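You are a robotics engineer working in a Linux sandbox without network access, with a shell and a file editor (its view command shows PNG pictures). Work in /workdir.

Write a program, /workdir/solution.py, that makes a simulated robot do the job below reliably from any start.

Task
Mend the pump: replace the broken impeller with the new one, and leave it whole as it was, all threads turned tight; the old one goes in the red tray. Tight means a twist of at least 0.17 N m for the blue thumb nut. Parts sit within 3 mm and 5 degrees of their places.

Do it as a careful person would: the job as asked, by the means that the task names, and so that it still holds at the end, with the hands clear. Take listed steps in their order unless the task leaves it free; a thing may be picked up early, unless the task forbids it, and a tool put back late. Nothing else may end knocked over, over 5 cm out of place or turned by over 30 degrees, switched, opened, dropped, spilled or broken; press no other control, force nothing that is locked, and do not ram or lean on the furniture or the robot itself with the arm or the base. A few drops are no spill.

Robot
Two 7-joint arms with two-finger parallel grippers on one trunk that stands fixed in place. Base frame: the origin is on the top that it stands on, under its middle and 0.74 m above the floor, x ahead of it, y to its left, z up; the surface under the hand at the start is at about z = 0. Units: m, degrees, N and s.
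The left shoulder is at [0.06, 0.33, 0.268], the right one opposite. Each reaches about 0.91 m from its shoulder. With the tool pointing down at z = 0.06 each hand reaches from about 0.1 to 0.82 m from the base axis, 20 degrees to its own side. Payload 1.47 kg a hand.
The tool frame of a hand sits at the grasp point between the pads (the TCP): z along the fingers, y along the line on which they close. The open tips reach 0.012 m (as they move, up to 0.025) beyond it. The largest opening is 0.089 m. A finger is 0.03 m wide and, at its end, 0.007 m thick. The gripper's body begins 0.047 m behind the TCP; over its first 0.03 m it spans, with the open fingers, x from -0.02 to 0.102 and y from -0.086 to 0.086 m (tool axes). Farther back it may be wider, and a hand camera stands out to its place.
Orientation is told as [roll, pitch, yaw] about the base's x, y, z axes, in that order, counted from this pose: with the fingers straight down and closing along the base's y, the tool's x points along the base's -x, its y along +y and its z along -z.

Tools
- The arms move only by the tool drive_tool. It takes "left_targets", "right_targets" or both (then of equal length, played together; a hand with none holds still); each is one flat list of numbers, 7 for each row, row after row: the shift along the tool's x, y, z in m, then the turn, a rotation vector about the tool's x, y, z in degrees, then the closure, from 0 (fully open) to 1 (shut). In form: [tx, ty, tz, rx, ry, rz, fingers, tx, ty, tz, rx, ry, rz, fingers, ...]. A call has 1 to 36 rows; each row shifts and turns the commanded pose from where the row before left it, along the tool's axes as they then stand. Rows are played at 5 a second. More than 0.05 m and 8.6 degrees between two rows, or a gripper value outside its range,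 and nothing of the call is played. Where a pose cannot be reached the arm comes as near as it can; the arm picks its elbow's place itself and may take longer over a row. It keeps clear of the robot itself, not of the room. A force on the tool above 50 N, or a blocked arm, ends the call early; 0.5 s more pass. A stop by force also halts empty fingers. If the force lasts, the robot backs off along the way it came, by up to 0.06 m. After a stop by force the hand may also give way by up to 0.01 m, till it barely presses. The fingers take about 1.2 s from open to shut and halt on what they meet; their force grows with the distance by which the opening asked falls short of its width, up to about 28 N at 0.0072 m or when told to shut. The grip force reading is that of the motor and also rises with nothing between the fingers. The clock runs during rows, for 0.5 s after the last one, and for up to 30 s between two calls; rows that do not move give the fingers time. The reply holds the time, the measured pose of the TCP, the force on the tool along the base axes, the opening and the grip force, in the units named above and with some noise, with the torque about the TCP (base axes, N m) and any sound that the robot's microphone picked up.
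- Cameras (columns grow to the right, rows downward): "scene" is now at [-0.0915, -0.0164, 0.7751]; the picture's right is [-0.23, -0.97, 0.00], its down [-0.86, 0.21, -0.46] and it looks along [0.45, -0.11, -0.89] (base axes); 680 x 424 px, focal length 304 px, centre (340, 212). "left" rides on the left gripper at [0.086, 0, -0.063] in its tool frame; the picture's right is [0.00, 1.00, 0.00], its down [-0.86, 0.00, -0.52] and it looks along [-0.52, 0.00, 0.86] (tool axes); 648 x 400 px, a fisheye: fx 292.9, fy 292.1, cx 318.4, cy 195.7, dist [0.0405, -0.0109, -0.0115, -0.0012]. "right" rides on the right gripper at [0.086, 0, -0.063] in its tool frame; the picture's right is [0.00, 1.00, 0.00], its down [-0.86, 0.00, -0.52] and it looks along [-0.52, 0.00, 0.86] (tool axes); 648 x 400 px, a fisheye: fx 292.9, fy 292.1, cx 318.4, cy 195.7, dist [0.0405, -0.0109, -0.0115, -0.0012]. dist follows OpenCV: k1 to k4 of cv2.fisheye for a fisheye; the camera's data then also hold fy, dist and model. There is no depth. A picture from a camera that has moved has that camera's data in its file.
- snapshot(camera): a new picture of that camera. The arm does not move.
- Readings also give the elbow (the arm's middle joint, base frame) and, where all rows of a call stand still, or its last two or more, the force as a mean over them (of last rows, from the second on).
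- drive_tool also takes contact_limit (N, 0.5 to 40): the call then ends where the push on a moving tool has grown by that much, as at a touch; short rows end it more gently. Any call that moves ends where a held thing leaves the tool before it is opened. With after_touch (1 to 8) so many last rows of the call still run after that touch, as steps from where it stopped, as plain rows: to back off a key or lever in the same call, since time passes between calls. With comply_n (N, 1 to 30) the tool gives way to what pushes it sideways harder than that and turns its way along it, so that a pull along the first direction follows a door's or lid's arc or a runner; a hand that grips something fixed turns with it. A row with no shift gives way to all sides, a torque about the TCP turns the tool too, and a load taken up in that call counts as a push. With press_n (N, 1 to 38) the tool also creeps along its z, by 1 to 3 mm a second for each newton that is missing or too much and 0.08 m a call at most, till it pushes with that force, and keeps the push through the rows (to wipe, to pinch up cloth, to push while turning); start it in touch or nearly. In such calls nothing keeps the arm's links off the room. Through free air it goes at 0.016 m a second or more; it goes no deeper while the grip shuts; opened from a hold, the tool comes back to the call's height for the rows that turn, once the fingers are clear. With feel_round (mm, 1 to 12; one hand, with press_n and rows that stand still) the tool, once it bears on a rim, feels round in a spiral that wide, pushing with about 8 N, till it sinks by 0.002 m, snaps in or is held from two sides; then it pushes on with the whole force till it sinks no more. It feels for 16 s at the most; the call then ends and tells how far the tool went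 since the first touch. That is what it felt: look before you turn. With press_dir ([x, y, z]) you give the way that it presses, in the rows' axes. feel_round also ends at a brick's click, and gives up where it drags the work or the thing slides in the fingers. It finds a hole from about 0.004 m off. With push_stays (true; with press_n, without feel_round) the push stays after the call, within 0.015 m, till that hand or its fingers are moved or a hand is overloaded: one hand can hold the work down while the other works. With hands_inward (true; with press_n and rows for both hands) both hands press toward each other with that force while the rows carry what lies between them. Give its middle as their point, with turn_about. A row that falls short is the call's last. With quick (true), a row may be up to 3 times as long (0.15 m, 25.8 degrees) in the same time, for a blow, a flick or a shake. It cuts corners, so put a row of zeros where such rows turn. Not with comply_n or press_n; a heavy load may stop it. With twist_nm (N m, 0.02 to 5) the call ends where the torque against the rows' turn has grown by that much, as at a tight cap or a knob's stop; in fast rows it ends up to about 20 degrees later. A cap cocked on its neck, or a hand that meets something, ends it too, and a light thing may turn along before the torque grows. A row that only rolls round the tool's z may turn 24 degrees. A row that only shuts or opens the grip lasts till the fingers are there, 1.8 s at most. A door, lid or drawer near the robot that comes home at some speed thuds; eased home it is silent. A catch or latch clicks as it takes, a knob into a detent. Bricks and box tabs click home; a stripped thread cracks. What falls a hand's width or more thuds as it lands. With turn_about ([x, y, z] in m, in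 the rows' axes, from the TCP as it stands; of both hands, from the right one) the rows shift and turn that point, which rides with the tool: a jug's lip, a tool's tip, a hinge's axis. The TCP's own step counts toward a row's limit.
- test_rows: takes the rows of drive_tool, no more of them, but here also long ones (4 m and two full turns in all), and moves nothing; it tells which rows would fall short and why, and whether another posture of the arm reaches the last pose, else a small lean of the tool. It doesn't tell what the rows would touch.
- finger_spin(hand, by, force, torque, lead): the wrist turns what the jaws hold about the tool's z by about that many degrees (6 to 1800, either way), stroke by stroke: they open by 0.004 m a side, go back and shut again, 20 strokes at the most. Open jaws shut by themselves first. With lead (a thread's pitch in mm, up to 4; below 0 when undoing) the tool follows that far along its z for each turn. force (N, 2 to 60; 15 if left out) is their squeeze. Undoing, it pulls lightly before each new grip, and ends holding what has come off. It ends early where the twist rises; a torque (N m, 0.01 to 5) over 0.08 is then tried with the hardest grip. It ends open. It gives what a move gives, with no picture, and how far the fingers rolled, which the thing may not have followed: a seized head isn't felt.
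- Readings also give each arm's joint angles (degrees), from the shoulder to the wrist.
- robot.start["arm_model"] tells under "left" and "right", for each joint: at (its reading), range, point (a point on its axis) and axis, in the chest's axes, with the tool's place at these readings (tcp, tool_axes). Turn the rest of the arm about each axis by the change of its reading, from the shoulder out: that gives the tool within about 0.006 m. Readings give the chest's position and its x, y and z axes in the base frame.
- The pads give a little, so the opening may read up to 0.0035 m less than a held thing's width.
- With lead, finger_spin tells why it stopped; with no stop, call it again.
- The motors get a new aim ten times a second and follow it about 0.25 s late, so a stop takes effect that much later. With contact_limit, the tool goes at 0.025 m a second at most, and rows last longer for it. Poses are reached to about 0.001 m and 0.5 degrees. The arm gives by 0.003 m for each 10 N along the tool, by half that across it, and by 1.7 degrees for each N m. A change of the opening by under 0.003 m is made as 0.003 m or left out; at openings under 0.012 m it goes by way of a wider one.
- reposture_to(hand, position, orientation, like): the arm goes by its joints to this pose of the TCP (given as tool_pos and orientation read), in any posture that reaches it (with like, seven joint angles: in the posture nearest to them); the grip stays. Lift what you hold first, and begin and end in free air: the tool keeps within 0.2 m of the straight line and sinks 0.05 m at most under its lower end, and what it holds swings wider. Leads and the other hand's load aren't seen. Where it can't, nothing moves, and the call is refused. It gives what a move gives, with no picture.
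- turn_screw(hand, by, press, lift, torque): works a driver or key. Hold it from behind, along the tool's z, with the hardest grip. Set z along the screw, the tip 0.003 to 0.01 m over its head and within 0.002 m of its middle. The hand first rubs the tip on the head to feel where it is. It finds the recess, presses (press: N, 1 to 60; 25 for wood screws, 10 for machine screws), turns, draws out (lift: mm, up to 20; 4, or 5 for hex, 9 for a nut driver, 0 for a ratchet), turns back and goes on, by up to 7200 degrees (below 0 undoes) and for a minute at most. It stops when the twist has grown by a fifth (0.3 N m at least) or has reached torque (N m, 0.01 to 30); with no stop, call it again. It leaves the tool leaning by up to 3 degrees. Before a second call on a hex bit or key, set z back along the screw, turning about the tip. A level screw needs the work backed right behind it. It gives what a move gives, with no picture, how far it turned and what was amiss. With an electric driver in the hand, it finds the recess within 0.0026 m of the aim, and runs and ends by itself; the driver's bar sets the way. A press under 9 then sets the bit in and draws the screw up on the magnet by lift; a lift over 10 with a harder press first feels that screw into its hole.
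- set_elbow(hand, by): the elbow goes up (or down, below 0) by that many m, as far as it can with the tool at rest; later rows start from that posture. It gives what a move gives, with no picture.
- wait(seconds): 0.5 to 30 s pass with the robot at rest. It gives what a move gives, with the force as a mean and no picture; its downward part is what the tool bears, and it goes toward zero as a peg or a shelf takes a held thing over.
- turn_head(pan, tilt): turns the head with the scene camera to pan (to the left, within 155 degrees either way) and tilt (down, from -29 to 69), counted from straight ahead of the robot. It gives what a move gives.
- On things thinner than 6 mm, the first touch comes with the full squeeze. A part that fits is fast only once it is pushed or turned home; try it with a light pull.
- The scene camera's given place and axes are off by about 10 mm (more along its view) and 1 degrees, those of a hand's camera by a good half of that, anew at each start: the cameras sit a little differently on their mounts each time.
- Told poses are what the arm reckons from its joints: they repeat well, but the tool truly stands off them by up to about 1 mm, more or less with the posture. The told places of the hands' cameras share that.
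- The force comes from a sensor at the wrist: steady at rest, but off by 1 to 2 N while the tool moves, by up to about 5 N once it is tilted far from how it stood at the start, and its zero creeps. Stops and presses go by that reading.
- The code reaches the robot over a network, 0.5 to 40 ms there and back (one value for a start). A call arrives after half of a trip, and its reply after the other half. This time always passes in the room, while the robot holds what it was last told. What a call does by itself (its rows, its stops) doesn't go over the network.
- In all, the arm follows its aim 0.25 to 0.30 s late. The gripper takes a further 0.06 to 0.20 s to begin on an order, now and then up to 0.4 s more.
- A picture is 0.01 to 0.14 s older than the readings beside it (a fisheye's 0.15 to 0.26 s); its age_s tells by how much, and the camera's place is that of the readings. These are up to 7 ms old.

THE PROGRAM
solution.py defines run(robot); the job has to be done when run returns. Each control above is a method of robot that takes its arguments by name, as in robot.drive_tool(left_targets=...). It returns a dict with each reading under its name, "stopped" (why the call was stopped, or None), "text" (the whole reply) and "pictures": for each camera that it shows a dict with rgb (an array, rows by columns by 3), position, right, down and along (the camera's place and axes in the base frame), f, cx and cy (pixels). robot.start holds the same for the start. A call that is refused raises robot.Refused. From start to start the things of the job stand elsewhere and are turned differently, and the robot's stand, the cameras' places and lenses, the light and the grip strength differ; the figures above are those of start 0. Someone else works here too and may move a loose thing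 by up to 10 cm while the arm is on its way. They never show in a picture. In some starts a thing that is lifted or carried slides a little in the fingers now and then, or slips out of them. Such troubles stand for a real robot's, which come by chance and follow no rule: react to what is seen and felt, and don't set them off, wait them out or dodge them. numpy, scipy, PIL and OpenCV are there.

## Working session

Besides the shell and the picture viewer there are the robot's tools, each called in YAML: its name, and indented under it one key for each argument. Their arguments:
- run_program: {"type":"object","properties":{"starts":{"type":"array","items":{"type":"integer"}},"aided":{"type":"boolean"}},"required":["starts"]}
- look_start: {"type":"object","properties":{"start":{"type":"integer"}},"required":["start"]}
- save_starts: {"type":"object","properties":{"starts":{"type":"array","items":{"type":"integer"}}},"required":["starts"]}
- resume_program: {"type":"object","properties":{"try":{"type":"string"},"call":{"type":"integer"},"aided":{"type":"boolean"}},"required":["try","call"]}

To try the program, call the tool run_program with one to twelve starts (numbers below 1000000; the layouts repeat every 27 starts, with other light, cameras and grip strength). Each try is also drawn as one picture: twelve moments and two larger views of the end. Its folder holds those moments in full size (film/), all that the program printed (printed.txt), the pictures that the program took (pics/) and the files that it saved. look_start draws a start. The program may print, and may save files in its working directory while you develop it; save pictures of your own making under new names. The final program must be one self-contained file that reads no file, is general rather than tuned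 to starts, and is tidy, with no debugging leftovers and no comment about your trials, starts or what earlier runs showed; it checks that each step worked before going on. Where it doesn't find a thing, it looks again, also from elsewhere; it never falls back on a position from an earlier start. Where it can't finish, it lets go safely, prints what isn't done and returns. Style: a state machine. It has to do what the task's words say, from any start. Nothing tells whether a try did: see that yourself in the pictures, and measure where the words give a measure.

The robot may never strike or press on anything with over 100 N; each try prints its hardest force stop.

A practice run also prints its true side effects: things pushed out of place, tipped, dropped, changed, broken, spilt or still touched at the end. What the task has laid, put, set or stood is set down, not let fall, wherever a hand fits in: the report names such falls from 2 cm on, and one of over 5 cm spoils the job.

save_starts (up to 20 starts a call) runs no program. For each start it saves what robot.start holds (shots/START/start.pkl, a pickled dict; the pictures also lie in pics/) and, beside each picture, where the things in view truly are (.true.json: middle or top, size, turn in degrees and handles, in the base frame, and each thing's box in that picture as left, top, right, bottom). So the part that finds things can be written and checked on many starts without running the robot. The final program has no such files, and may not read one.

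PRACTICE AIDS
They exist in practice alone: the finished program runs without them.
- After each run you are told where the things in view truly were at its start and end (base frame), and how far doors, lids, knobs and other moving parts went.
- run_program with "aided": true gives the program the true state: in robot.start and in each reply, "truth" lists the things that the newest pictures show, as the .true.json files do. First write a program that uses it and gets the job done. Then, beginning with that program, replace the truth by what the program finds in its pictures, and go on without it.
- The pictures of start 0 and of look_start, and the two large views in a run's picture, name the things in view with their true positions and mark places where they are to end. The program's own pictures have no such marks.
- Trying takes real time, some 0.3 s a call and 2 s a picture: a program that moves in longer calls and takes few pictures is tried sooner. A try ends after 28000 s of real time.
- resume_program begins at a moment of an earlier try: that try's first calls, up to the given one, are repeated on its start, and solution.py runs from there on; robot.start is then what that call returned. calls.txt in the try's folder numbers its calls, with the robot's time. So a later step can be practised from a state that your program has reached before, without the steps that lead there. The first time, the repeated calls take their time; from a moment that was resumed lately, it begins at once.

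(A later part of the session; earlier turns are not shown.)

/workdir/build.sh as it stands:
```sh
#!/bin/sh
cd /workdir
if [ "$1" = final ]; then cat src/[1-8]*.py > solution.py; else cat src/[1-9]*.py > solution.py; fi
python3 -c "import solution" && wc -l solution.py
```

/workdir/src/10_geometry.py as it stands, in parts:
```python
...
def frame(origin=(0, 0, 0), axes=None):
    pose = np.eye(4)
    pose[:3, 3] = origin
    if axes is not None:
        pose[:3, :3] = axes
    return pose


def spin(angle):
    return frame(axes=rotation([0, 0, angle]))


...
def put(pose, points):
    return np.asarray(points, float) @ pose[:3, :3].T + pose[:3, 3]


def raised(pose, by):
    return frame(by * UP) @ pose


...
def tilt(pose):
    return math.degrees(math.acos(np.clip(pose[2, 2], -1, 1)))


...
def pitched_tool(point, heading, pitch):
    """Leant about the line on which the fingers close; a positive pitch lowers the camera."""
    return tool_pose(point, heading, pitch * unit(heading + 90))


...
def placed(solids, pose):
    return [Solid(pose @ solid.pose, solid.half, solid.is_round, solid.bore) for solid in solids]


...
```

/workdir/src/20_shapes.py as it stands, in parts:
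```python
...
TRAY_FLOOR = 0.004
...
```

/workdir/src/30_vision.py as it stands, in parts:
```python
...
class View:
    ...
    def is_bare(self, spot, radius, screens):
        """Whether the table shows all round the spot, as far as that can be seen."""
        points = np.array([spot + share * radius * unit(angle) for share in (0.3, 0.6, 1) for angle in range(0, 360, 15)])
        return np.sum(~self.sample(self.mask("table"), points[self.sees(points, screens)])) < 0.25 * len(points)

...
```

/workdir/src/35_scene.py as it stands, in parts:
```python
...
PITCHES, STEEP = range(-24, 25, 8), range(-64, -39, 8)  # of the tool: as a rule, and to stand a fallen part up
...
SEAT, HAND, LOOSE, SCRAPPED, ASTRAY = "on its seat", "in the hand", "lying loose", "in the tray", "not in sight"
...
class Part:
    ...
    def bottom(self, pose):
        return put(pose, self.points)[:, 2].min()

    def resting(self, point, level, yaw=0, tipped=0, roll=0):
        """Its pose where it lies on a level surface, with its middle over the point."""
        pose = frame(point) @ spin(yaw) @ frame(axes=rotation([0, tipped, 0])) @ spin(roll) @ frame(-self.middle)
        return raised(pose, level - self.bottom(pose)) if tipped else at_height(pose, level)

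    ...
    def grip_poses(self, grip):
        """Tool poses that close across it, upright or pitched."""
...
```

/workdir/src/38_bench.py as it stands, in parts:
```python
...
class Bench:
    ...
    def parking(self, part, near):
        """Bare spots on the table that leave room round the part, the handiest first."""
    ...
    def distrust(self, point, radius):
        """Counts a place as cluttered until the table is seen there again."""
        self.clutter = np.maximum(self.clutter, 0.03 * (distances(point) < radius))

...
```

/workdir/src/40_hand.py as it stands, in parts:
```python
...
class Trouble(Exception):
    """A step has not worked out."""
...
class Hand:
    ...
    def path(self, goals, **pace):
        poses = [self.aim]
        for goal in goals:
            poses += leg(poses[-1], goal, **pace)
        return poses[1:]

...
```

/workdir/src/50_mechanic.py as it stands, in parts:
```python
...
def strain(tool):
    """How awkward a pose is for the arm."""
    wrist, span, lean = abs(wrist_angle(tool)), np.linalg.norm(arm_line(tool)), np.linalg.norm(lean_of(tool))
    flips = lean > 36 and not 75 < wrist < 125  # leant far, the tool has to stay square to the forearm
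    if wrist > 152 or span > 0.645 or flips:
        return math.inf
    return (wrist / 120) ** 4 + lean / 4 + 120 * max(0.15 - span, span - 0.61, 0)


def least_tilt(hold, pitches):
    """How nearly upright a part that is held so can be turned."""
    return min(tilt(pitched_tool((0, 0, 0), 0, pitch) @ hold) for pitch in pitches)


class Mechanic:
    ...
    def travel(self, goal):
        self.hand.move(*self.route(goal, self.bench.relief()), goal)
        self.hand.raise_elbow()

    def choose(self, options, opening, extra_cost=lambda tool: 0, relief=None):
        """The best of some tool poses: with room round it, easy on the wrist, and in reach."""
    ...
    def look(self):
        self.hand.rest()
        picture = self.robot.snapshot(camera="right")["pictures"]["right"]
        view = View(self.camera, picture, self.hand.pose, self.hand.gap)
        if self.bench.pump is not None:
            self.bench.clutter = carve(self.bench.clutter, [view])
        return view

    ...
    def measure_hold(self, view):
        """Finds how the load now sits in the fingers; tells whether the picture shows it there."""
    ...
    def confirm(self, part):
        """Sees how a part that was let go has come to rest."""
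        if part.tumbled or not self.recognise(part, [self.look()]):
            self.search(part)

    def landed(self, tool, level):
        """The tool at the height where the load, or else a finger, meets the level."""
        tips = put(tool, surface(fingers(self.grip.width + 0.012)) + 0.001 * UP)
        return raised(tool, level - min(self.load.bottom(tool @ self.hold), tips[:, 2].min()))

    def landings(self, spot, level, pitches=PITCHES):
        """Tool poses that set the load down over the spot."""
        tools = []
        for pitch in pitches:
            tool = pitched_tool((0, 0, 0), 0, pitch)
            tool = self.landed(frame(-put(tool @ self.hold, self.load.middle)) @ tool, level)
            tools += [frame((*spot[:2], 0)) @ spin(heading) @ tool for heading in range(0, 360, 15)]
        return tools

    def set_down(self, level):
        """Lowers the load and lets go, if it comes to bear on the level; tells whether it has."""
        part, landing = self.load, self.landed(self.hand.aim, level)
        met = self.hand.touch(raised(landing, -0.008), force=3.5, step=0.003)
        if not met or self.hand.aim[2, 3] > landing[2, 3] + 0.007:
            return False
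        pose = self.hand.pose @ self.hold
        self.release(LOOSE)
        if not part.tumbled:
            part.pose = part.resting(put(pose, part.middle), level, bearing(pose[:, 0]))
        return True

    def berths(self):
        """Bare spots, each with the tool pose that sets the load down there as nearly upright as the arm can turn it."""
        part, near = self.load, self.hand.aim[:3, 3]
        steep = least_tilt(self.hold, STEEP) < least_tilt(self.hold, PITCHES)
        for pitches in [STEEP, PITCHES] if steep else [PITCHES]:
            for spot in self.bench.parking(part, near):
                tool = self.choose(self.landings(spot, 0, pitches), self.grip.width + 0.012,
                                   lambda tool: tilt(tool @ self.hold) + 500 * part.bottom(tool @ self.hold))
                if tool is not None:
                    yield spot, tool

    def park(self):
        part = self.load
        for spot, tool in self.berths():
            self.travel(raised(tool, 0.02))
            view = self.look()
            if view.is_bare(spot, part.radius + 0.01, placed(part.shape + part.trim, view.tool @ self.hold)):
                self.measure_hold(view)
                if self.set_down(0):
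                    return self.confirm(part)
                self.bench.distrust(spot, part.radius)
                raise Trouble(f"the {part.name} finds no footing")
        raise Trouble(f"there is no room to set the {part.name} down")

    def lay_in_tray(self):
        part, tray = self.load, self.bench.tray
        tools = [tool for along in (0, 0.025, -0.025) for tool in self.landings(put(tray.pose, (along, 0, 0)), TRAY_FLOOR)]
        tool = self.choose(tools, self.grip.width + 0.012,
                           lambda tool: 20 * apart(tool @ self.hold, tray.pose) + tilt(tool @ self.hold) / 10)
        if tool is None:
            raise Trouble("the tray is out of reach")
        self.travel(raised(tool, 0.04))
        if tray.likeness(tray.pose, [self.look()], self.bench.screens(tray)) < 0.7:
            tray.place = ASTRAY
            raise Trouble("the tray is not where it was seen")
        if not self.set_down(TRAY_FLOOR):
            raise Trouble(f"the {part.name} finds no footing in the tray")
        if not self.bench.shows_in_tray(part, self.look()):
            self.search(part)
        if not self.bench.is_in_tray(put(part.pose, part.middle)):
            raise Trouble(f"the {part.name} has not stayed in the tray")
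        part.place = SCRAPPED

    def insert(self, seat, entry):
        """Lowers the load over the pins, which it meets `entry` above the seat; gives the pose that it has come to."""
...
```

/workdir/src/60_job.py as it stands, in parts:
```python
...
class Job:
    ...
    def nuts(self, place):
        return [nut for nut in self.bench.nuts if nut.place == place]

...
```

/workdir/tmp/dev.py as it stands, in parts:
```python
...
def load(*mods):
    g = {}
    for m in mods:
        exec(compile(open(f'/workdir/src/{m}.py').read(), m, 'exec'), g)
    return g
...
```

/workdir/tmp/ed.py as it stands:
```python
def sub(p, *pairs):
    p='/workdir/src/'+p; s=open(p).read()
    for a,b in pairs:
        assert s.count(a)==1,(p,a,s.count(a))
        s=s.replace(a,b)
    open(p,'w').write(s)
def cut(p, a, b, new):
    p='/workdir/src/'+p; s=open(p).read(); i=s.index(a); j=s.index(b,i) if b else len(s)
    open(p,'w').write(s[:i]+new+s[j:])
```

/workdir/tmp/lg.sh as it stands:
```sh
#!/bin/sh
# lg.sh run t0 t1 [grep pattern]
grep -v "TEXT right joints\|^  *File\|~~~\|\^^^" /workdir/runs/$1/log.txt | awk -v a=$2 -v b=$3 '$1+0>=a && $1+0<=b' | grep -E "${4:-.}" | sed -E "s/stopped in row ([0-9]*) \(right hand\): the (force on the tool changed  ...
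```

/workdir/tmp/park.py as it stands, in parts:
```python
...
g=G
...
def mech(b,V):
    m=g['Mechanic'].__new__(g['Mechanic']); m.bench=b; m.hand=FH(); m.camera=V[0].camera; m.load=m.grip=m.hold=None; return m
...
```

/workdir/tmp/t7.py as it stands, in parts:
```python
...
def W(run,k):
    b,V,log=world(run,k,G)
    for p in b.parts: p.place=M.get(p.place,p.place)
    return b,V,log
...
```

run_program:
  starts: [137,142,148,152]
  aided: true

```text
start 137: the program ran to its end; ended at 179 s after 94 calls; force stops 0; side effects: none; picture: runs/034_start137/film.png
truly, at the start (base frame, m): new impeller middle [0.256, 0.027, 0.012], turned -135.0 degrees; pump housing middle [0.16, 0.003, 0.103], turned -90.0 degrees; blue thumb nut middle [0.16, -0.053, 0.113], turned -90.0 degrees; blue thumb nut middle [0.203, 0.03, 0.113], turned -90.0 degrees; blue thumb nut middle [0.117, 0.03, 0.113], turned -90.0 degrees; broken impeller middle [0.16, 0.0, 0.086], turned -90.0 degrees; red tray inside top [0.055, -0.185, 0.004], turned -106.0 degrees; pump leaflet middle [0.416, -0.276, 0.133], turned -87.0 degrees
truly, at the end (base frame, m): new impeller middle [0.256, 0.027, 0.012], turned -135.0 degrees; pump housing middle [0.16, 0.003, 0.103], turned -90.0 degrees; blue thumb nut middle [0.291, 0.088, 0.013], turned -143.0 degrees; blue thumb nut middle [0.203, 0.03, 0.113], turned -90.0 degrees; blue thumb nut middle [0.117, 0.03, 0.113], turned -90.0 degrees; broken impeller middle [0.16, 0.0, 0.086], turned -90.0 degrees; red tray inside top [0.055, -0.185, 0.004], turned -106.0 degrees; pump leaflet middle [0.416, -0.276, 0.133], turned -87.0 degrees
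Not done: nut in the tray, not on its seat; old impeller on its seat, not in the tray; new impeller lying loose, not on its seat; nut not tightened; nut not tightened; nut not tightened.
end 179.0

start 142: the program ran to its end; ended at 834 s after 516 calls; force stops 0; side effects: none; picture: runs/034_start142/film.png
truly, at the start (base frame, m): new impeller middle [0.355, -0.254, 0.012], turned 81.0 degrees; pump housing middle [0.147, -0.062, 0.103], turned -45.0 degrees; blue thumb nut middle [0.186, -0.101, 0.113], turned -45.0 degrees; blue thumb nut middle [0.158, -0.011, 0.113], turned -45.0 degrees; blue thumb nut middle [0.096, -0.073, 0.113], turned -45.0 degrees; broken impeller middle [0.148, -0.064, 0.086], turned -45.0 degrees; red tray inside top [0.403, -0.424, 0.004], turned -27.0 degrees; pump leaflet middle [0.538, -0.084, 0.133], turned -27.0 degrees; red tray middle [0.403, -0.424, 0.013], turned -27.0 degrees
truly, at the end (base frame, m): new impeller middle [0.288, -0.184, 0.012], turned -38.0 degrees; pump housing middle [0.147, -0.062, 0.103], turned -45.0 degrees; blue thumb nut middle [0.196, 0.103, 0.008], turned -53.0 degrees; blue thumb nut middle [0.158, -0.011, 0.113], turned -45.0 degrees; blue thumb nut middle [0.096, -0.073, 0.113], turned -45.0 degrees; broken impeller middle [0.148, -0.064, 0.086], turned -45.0 degrees; red tray inside top [0.403, -0.424, 0.004], turned -27.0 degrees; pump leaflet middle [0.538, -0.084, 0.133], turned -27.0 degrees
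Not done: nut lying loose, not on its seat; old impeller on its seat, not in the tray; new impeller lying loose, not on its seat; nut not tightened; nut not tightened; nut not tightened.
end 834.2

start 148: the program ran to its end; ended at 703 s after 425 calls; force stops 0; side effects: none; picture: runs/034_start148/film.png
truly, at the start (base frame, m): new impeller middle [0.249, -0.147, 0.012], turned 2.0 degrees; pump housing middle [0.21, 0.103, 0.103], turned -90.0 degrees; blue thumb nut middle [0.21, 0.047, 0.113], turned -90.0 degrees; blue thumb nut middle [0.253, 0.13, 0.113], turned -90.0 degrees; blue thumb nut middle [0.167, 0.13, 0.113], turned -90.0 degrees; red tray inside top [0.085, -0.16, 0.004], turned -125.0 degrees; pump leaflet middle [0.484, -0.016, 0.133], turned -91.0 degrees; pencil case middle [0.536, 0.525, 0.03], turned -83.0 degrees
truly, at the end (base frame, m): 
Not done: nut in the tray, not on its seat; old impeller on its seat, not in the tray; new impeller lying loose, not on its seat; nut not tightened; nut not tightened; nut not tightened.
end 702.8

start 152: the program ran to its end; ended at 483 s after 288 calls; force stops 0; side effects: none; picture: runs/034_start152/film.png
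truly, at the start (base frame, m): new impeller middle [0.172, 0.125, 0.012], turned -24.0 degrees; pump housing middle [0.26, 0.103, 0.103], turned -90.0 degrees; blue thumb nut middle [0.26, 0.047, 0.113], turned -90.0 degrees; blue thumb nut middle [0.303, 0.13, 0.113], turned -90.0 degrees; blue thumb nut middle [0.217, 0.13, 0.113], turned -90.0 degrees; broken impeller middle [0.26, 0.1, 0.086], turned -90.0 degrees; red tray inside top [0.243, -0.118, 0.004], turned 167.0 degrees; pump leaflet middle [0.523, -0.12, 0.133], turned -92.0 degrees; red tray middle [0.243, -0.118, 0.013], turned 167.0 degrees; pencil case middle [0.586, 0.525, 0.03], turned -83.0 degrees
truly, at the end (base frame, m): new impeller middle [0.172, 0.125, 0.012], turned -24.0 degrees; pump housing middle [0.26, 0.103, 0.103], turned -90.0 degrees; blue thumb nut middle [0.375, -0.439, 0.008], turned 152.0 degrees; blue thumb nut middle [0.303, 0.13, 0.113], turned -90.0 degrees; blue thumb nut middle [0.217, 0.13, 0.113], turned -90.0 degrees; red tray inside top [0.243, -0.118, 0.004], turned 167.0 degrees; repair log book middle [0.585, -0.63, 0.007], turned -101.0 degrees; red tray middle [0.243, -0.118, 0.013], turned 167.0 degrees; pump leaflet middle [0.523, -0.12, 0.133], turned -92.0 degrees
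EXC at 482.7 ble: stopped in row 19 (right hand): the held thing left the tool; the commanded pose is now the measured one

end 482.7
```

```bash
cd /workdir; for r in $(ls runs | grep ^034); do echo "== $r"; grep -E "DROPPED|RESCUE|!!|Traceback|locate nut|TEXT" runs/$r/log.txt | sed -n 1,30p| cut -c1-135; done; grep -E " (64|56|48|40)\.[0-9]|lean\[" runs/034_start142/log.txt | grep -c .
```

```text
== 034_start137
 160.3 DROPPED nut [277.5, 97.5, 0.0] [([0.291, 0.088, 0.013], 90)]
 163.5       TEXT right hand out of reach, approached as far as the arm can: row 3 (row 3: the arm would meet the robot's body; short b
 164.4 !! recover: the arm falls short of its aim
 166.5       TEXT right hand out of reach, approached as far as the arm can: row 2 (row 2: the arm would meet the other arm; short by 0
 167.5 !! recover: the arm falls short of its aim
 169.6       TEXT right hand out of reach, approached as far as the arm can: row 2 (row 2: the arm would meet the other arm; short by 0
 170.6 !! recover: the arm falls short of its aim
 172.6       TEXT right hand out of reach, approached as far as the arm can: row 2 (row 2: the arm would meet the other arm; short by 0
 173.6       TEXT right hand out of reach, approached as far as the arm can: row 2 (row 2: the arm would meet the robot's body; short b
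 173.6 !! recover: the arm falls short of its aim
 173.6 RESCUE nut False 14 not in sight [290.1, 75.8, 34.2] yaw13.6 tilt63.9 err[-4.2, -6.3, 24.5] tt90 ty-143
== 034_start142
 153.9 DROPPED nut [187.5, 97.5, 0.0] []
 177.2 locate nut n2 0.62 [157.8, 105.9, 15.7] yaw-171.1 tilt175.5 
 189.1 locate nut n4 0.57 [158.2, 105.6, 14.6] yaw-170.6 tilt175.3 
 208.6 locate nut n5 0.57 [158.2, 105.6, 14.6] yaw-170.6 tilt175.3 
 233.7 locate nut n7 0.77 [158.2, 106.4, 15.6] yaw-165.0 tilt179.1 
 288.9 locate nut n2 0.68 [178.3, 106.7, 12.2] yaw-84.9 tilt84.5 err[-0.4, 0.0, -0.1] tt90 ty74
 301.6 locate nut n4 0.65 [178.7, 106.5, 12.1] yaw-75.1 tilt84.0 err[-0.0, -0.1, -0.1] tt90 ty74
 344.1 locate nut n2 0.74 [193.5, 108.1, -0.2] yaw0.0 tilt0.0 err[-1.5, -0.9, -0.7] tt0 ty36
 353.7 locate nut n4 0.80 [194.1, 108.3, -0.1] yaw0.0 tilt0.0 err[-0.9, -0.7, -0.6] tt0 ty36
 353.7 RESCUE nut True 201 lying loose [194.1, 108.3, -0.1] yaw0.0 tilt0.0 err[-0.9, -0.7, -0.6] tt0 ty36
 383.6 DROPPED nut [197.5, 107.5, 0.0] [([0.172, 0.113, 0.008], 180)]
 409.1 locate nut n2 0.65 [171.6, 112.7, 16.8] yaw-179.8 tilt179.5 err[-0.3, -0.3, 1.3] tt180 ty-123
 422.3 locate nut n4 0.73 [171.6, 113.0, 16.2] yaw179.9 tilt179.5 err[-0.4, -0.1, 0.7] tt180 ty-123
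 479.2 locate nut n2 0.69 [177.3, 103.3, 12.6] yaw-82.4 tilt84.7 err[-0.4, -0.2, 0.2] tt90 ty76
 491.8 locate nut n4 0.67 [177.2, 103.2, 12.7] yaw-77.3 tilt83.2 err[-0.5, 0.0, 0.5] tt90 ty76
 535.4 locate nut n2 0.78 [189.1, 97.2, -0.2] yaw-5.0 tilt0.0 err[-0.9, -0.8, -0.7] tt0 ty55
 545.8 locate nut n4 0.83 [189.4, 97.3, -0.1] yaw0.0 tilt0.0 err[-0.6, -0.7, -0.6] tt0 ty55
 545.8 RESCUE nut True 163 lying loose [189.4, 97.3, -0.1] yaw0.0 tilt0.0 err[-0.6, -0.7, -0.6] tt0 ty55
 575.5 DROPPED nut [187.5, 97.5, 0.0] []
 601.1 locate nut n2 0.64 [176.8, 97.1, 17.4] yaw179.8 tilt179.1 
 614.0 locate nut n4 0.62 [176.7, 96.8, 15.1] yaw-160.3 tilt179.5 
 663.6 locate nut n2 0.67 [177.7, 104.3, 11.8] yaw21.4 tilt84.4 err[0.0, -0.2, -0.5] tt90 ty-104
 674.8 locate nut n4 0.68 [177.9, 104.3, 12.6] yaw-81.9 tilt83.3 err[0.2, 0.1, 0.4] tt90 ty-104
 715.8 locate nut n2 0.78 [194.8, 102.2, -0.1] yaw10.0 tilt0.0 err[-1.2, -0.8, -0.6] tt0 ty-53
 715.8 RESCUE nut True 141 lying loose [194.8, 102.2, -0.1] yaw10.0 tilt0.0 err[-1.2, -0.8, -0.6] tt0 ty-53
 747.1 DROPPED new impeller [352.5, -252.5, 0.0] [([0.318, -0.219, 0.012], 0)]
 772.3 RESCUE new impeller True 26 lying loose [317.1, -218.5, -0.1] yaw39.9 tilt0.0 err[-0.9, 0.5, -0.6] tt0 ty-140
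 802.4 DROPPED new impeller [317.5, -217.5, 0.0] [([0.288, -0.184, 0.012], 0)]
 828.0 RESCUE new impeller True 27 lying loose [286.8, -183.9, -0.3] yaw52.9 tilt0.0 err[-1.2, 0.1, -0.8] tt0 ty-38
== 034_start148
 147.1 DROPPED nut [197.5, -112.5, 0.0] [([0.217, -0.197, 0.008], 180)]
 172.4 locate nut n2 0.77 [217.4, -197.6, 14.1] yaw175.1 tilt178.8 err[0.4, -0.4, -1.4] tt180 ty76
 184.6 locate nut n4 0.78 [217.8, -196.5, 16.1] yaw179.0 tilt179.3 err[0.7, 0.6, 0.6] tt180 ty76
 229.0 locate nut n2 0.78 [190.0, -85.7, 15.8] yaw154.3 tilt179.7 err[0.0, 0.3, 0.3] tt180 ty152
 244.2 locate nut n4 0.79 [190.1, -85.9, 15.5] yaw180.0 tilt179.8 err[0.2, 0.1, -0.0] tt180 ty152
 290.4 locate nut n2 0.62 [181.9, -72.5, 12.1] yaw-57.2 tilt88.6 err[-0.6, 0.9, -0.7] tt90 ty24
 304.8 locate nut n4 0.68 [182.7, -72.6, 12.4] yaw17.4 tilt89.3 err[-0.3, 0.5, -0.5] tt90 ty24
 356.3 locate nut n2 0.85 [189.0, -79.9, -0.0] yaw0.0 tilt0.0 err[-1.0, 0.1, -0.5] tt0 ty107
 356.3 RESCUE nut True 210 lying loose [189.0, -79.9, -0.0] yaw0.0 tilt0.0 err[-1.0, 0.1, -0.5] tt0 ty107
 384.7 DROPPED nut [192.5, -82.5, 0.0] [([0.205, -0.065, 0.008], 180)]
 408.3 locate nut n2 0.62 [205.1, -64.4, 16.1] yaw180.0 tilt178.8 err[0.2, 0.7, 0.6] tt180 ty-14
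 424.3 locate nut n4 0.77 [205.4, -64.4, 15.9] yaw159.8 tilt179.8 err[0.4, 0.6, 0.4] tt180 ty-14
 479.6 locate nut n2 0.72 [218.6, -61.2, 16.9] yaw-164.9 tilt178.0 err[0.5, 1.0, 1.4] tt180 ty-174
 492.8 locate nut n4 0.72 [218.8, -61.4, 16.1] yaw-169.8 tilt179.2 err[0.9, 0.6, 0.6] tt180 ty-174
 540.5 locate nut n2 0.73 [228.0, -59.6, 16.8] yaw180.0 tilt178.5 err[0.1, 0.4, 1.3] tt180 ty150
 555.3 locate nut n4 0.75 [228.0, -59.6, 16.1] yaw175.0 tilt179.3 err[-0.0, 0.5, 0.6] tt180 ty150
 607.5 locate nut n2 0.71 [224.2, -57.6, 16.0] yaw160.2 tilt178.9 
 621.4 locate nut n4 0.74 [224.6, -57.9, 15.8] yaw-154.9 tilt179.7 
 653.2 !! set_right: stopped in row 20 (right hand): the held thing left the tool; the commanded pose is now the measured one
 675.8 locate nut n2 0.77 [267.2, -65.5, 16.4] yaw-180.0 tilt179.4 
 693.3 locate nut n4 0.79 [267.5, -65.8, 15.8] yaw-170.1 tilt179.6 
 693.3 RESCUE nut False 310 lying loose [267.5, -65.8, 15.8] yaw-170.1 tilt179.6 
== 034_start152
 153.9 DROPPED nut [317.5, -412.5, 0.0] [([0.429, -0.502, 0.013], 90)]
 186.6 locate nut n2 0.64 [424.4, -516.8, 12.8] yaw-124.0 tilt102.3 err[-2.5, -7.8, -1.8] tt90 ty-13
 204.4 locate nut n4 0.69 [430.8, -494.5, 13.2] yaw-8.4 tilt90.5 err[0.1, 0.2, 0.1] tt90 ty-13
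 264.2 locate nut n2 0.82 [370.7, -475.5, -0.0] yaw-10.0 tilt0.0 err[-0.3, 0.5, -0.5] tt0 ty-150
 264.2 RESCUE nut True 111 lying loose [370.7, -475.5, -0.0] yaw-10.0 tilt0.0 err[-0.3, 0.5, -0.5] tt0 ty-150
 290.6 DROPPED nut [372.5, -477.5, 0.0] [([0.367, -0.475, 0.008], 180)]
 317.7 locate nut n2 0.71 [367.3, -475.1, 17.0] yaw-168.5 tilt177.9 err[0.5, -0.1, 1.5] tt180 ty44
 330.5 locate nut n4 0.73 [367.4, -474.8, 16.4] yaw164.9 tilt179.2 err[0.3, 0.2, 1.0] tt180 ty44
 398.9 locate nut n2 0.66 [358.8, -492.4, 13.2] yaw121.1 tilt85.7 err[-0.3, -0.0, 0.7] tt90 ty149
 412.8 locate nut n4 0.62 [358.5, -492.5, 12.6] yaw120.6 tilt86.3 err[-0.3, -0.2, 0.1] tt90 ty149
 460.2 locate nut n2 0.84 [371.0, -480.5, -0.1] yaw0.0 tilt0.0 err[-1.0, 0.5, -0.6] tt0 ty95
 460.2 RESCUE nut True 171 lying loose [371.0, -480.5, -0.1] yaw0.0 tilt0.0 err[-1.0, 0.5, -0.6] tt0 ty95
 482.7 Traceback (most recent call last):
201
```

```bash
cd /workdir; for r in 148 142 152; do grep -E "measure_hold|take nut|release|choose.*lean\[-?[3-6][0-9]\.|choose.*, -?[3-6][0-9]\.[0-9]\]$" runs/034_start$r/log.txt | cut -c1-120 | sed -n 1,26p; echo; done | grep -v release; sh tmp/lg.sh 034_start137 150 168 | cut -c1-200
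```

```text
 136.0 take nut [-0.2, -0.0, 27.4]
 137.1 choose [197.5, -112.5, 61.3] w-77 lean[45.3, 45.3]
 210.3 take nut [-7.7, 0.1, 14.9]
 211.3 choose [206.1, -101.1, 33.7] w-78 lean[33.9, 33.9]
 216.8 measure_hold nut 0.83 [-8.6, 0.1, 15.9] tilt124.9 yaw-119.1 err[1.2, 0.1, -0.7] tt124 ty163
 266.8 take nut [-7.2, -0.0, 15.0]
 267.8 choose [184.9, -69.3, 31.5] w124 lean[-48.5, -28.0]
 276.3 measure_hold nut 0.83 [-7.8, -0.0, 15.2] tilt116.2 yaw-60.5 err[0.4, 0.7, -0.7] tt116 ty-5
 337.7 take nut [-15.5, -0.0, 22.4]
 338.8 choose [187.3, -78.5, 30.3] w123 lean[-41.6, -24.0]
 342.7 measure_hold nut 0.88 [-15.9, 0.1, 23.2] tilt34.2 yaw-45.1 err[0.5, 0.3, -0.4] tt32 ty108
 372.7 take nut [0.1, 0.0, 27.6]
 373.8 choose [192.5, -82.5, 55.1] w122 lean[-55.4, -32.0]
 458.3 take nut [-7.4, -0.0, 14.8]
 459.4 choose [193.4, -55.1, 34.6] w79 lean[-10.4, -38.6]
 467.1 measure_hold nut 0.81 [-8.1, -0.2, 15.0] tilt132.4 yaw-30.3 err[0.1, 0.7, -0.8] tt133 ty-147
 523.1 take nut [-7.3, 0.0, 14.5]
 524.1 choose [208.5, -55.1, 34.1] w77 lean[-10.4, -38.6]
 528.4 measure_hold nut 0.82 [-8.4, 0.0, 15.3] tilt131.2 yaw-179.6 err[0.2, 0.5, -1.6] tt131 ty150
 586.3 take nut [-7.6, -0.1, 14.8]
 587.3 choose [208.5, -50.1, 34.7] w77 lean[-10.4, -38.6]

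 139.0 take nut [-0.0, -0.0, 27.2]
 140.0 choose [187.5, 97.5, 51.3] w88 lean[-16.6, -61.8]
 266.3 take nut [-7.1, 0.1, 14.6]
 267.3 choose [170.9, 107.0, 28.7] w91 lean[-16.6, -61.8]
 275.8 measure_hold nut 0.82 [-8.4, 0.0, 15.8] tilt108.6 yaw-45.6 err[-0.2, 0.2, -1.3] tt108 ty90
 325.8 take nut [-15.5, -0.1, 23.1]
 326.8 choose [182.5, 111.5, 25.4] w89 lean[-16.6, -61.8]
 331.6 measure_hold nut 0.87 [-16.3, -0.1, 22.6] tilt16.2 yaw52.8 err[-0.9, -0.4, -0.8] tt14 ty37
 371.1 take nut [-0.2, 0.0, 27.1]
 372.1 choose [197.5, 107.5, 47.6] w88 lean[-16.6, -61.8]
 456.7 take nut [-7.7, 0.1, 15.0]
 457.7 choose [170.9, 107.0, 29.5] w91 lean[-16.6, -61.8]
 466.1 measure_hold nut 0.77 [-9.3, 0.0, 16.5] tilt110.3 yaw-45.3 err[-0.6, 0.6, -1.5] tt110 ty81
 516.8 take nut [-14.8, -0.0, 23.0]
 517.8 choose [177.4, 101.5, 25.0] w90 lean[-16.6, -61.8]
 522.5 measure_hold nut 0.87 [-16.3, -0.1, 23.2] tilt16.7 yaw55.9 err[-0.0, 0.3, -1.0] tt14 ty56
 563.1 take nut [0.1, 0.0, 27.6]
 564.1 choose [187.5, 97.5, 60.0] w88 lean[-16.6, -61.8]
 643.8 take nut [-7.8, -0.0, 14.8]
 644.8 choose [171.1, 106.9, 29.4] w91 lean[-16.6, -61.8]
 650.1 measure_hold nut 0.80 [-9.5, 0.0, 16.2] tilt107.8 yaw-165.6 err[-0.5, -0.3, -2.1] tt107 ty-121

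 141.0 take nut [0.3, -0.0, 27.0]
 141.9 choose [317.5, -412.5, 58.4] w-123 lean[61.8, 16.6]
 242.8 take nut [-15.2, -0.0, 21.3]
 243.7 choose [365.1, -485.4, 25.2] w-87 lean[55.4, -32.0]
 251.6 measure_hold nut 0.84 [-15.1, -0.0, 20.5] tilt22.9 yaw-68.6 err[-0.4, -0.6, 0.4] tt19 ty-152
 280.4 take nut [-0.4, 0.0, 27.3]
 281.4 choose [372.5, -477.5, 62.1] w-85 lean[55.4, -32.0]
 377.6 take nut [-7.2, -0.1, 15.1]
 378.6 choose [353.7, -497.7, 28.9] w-90 lean[55.4, -32.0]
 386.4 measure_hold nut 0.81 [-7.7, -0.1, 15.6] tilt107.4 yaw90.3 err[0.0, -0.6, -1.3] tt109 ty177
 441.6 take nut [-15.1, 0.1, 22.8]
 442.6 choose [364.6, -491.1, 25.3] w-88 lean[55.4, -32.0]
 446.7 measure_hold nut 0.85 [-15.5, 0.1, 22.5] tilt18.3 yaw-42.5 err[0.1, -0.2, -0.4] tt14 ty95
 477.3 take nut [-0.3, -0.0, 27.5]
 478.2 choose [372.5, -482.5, 59.2] w-116 lean[64.0, -0.0]

 152.4 #75 d36 [257.0,68.7,121.0] [44.8,29.9,-177.0] F [-0.7,-1.9,0.5] Tz 0.18 gap 0.0244 J [-17,-23,94] 
 155.5 #76 d10 [278.0,96.9,46.4] [0.2,63.9,119.9] F [-1.1,-1.9,1.2] Tz 0.25 gap 0.0244 J [-8,-30,148] 
 156.7 #77 d1 [278.1,96.9,46.3] [0.2,63.9,119.9] F [-1.1,-2.2,1.3] Tz 0.28 gap 0.0449 J [-8,-30,148] 
 160.3 look 11 [278.1,96.8,46.3] w123 lean[-55.5,-31.6]
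 160.3 DROPPED nut [277.5,97.5,0.0] [([0.291,0.088,0.013],90)]
 163.5 #82 d26 [278.6,96.5,117.0] [0.2,63.8,120.0] F [-1.1,-1.9,1.1] Tz 0.25 gap 0.0449 J [39,-57,160] 
 163.5 TEXT right hand out of reach,approached as far as the arm can: row 3 (row 3: the arm would meet the robot's body; short by 0.035 m and 0.0 degrees)
 164.4 #83 d2 [277.8,97.4,46.4] [0.0,64.0,119.5] F [-0.7,-1.8,1.2] Tz 0.2 gap 0.0449 J [36,-58,162] 
 164.4 !! recover: the arm falls short of its aim
 166.5 #85 d26 [277.8,96.9,112.7] [0.3,63.9,119.9] F [-1.1,-1.7,1.2] Tz 0.23 gap 0.0449 J [38,-57,160] 
 166.5 TEXT right hand out of reach,approached as far as the arm can: row 2 (row 2: the arm would meet the other arm; short by 0.006 m and 0.0 degrees)
 167.5 #86 d2 [277.7,97.1,46.6] [0.1,64.2,119.5] F [-1.2,-2.2,1.4] Tz 0.28 gap 0.0449 J [37,-59,163] 
 167.5 !! recover: the arm falls short of its aim
```

```bash
cd /workdir; python3 - <<'EOF'
import sys; sys.path.insert(0,'tmp')
from ed import *
cut('50_mechanic.py','    def berths(self):','    def lay_in_tray','''    def berths(self):
        """Tool poses that set the load down on a bare spot, as nearly upright as the arm can turn it."""
        part, spots = self.load, list(self.bench.parking(self.load, self.hand.aim[:3, 3]))
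        choices = [self.landings([spot], 0) for spot in spots]
        if least_tilt(self.hold, STEEP) < least_tilt(self.hold, PITCHES):
            choices.insert(0, self.landings(spots, 0, STEEP))
        for tools in choices:
            tool = self.choose(tools, self.grip.width + 0.012,
                               lambda tool: tilt(tool @ self.hold) + 500 * part.bottom(tool @ self.hold))
            if tool is not None:
                yield tool

    def park(self):
        part = self.load
        for tool in self.berths():
            spot = put(tool @ self.hold, part.middle) * (1, 1, 0)
            self.travel(raised(tool, 0.02))
            view = self.look()
            if view.is_bare(spot, part.radius + 0.01, placed(part.shape + part.trim, view.tool @ self.hold)):
                self.measure_hold(view)
                if self.set_down(0):
                    return self.confirm(part)
                self.bench.distrust(spot, part.radius)
                raise Trouble(f"the {part.name} finds no footing")
        raise Trouble(f"there is no room to set the {part.name} down")

''')
cut('50_mechanic.py','    def landings(self','    def set_down','''    def landings(self, spots, level, pitches=PITCHES):
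        """Tool poses that set the load down over one of the spots."""
        for pitch in pitches:
            tool = pitched_tool((0, 0, 0), 0, pitch)
            tool = self.landed(frame(-put(tool @ self.hold, self.load.middle)) @ tool, level)
            for spot, heading in itertools.product(spots, range(0, 360, 15)):
                yield frame((*spot[:2], 0)) @ spin(heading) @ tool

''')
sub('50_mechanic.py',("not 75 < wrist < 125","not 75 < wrist < 110"),
("""        tools = [tool for along in (0, 0.025, -0.025) for tool in self.landings(put(tray.pose, (along, 0, 0)), TRAY_FLOOR)]
        tool = self.choose(tools, self.grip.width + 0.012,
""","""        spots = put(tray.pose, [(along, 0, 0) for along in (0, 0.025, -0.025)])
        tool = self.choose(self.landings(spots, TRAY_FLOOR), self.grip.width + 0.012,
"""))
EOF
mv src/95_exp.py tmp/95_exp_drop.py; ./build.sh; python3 - <<'EOF'
import sys; sys.path.insert(0,'tmp')
from park import *
import time
for run in ['034_start148','034_start137','034_start142','034_start152']:
    b,V,log=W(run,11); m=mech(b,V); p=b.nuts[0]; p.place=HAND
    p.pose=p.resting(np.array([0.25,-0.1,0]),0,0,180)
    tool=[t for t in p.grip_poses(p.rescue)][4]
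    m.load,m.grip,m.hold=p,p.rescue,g['inverse'](tool)@p.pose
    m.hand.aim=g['tool_pose']((0.25,-0.1,0.05),0)
    t=time.time(); tool=next(m.berths()); print(run,np.round(tool[:3,3],3),round(g['wrist_angle'](tool)),np.round(g['lean_of'](tool)),round(tilt(tool@m.hold)),round(time.time()-t,1))
EOF
```

```text
1726 solution.py
034_start148 [ 0.271 -0.493  0.029] 82 [-55.  32.   0.] 108 0.7
034_start137 [0.341 0.167 0.029] 76 [-17. -62.   0.] 108 0.6
034_start142 [0.266 0.177 0.029] 83 [-17. -62.   0.] 108 0.6
034_start152 [ 0.323 -0.369  0.029] -83 [ 62. -17.   0.] 108 0.7
```

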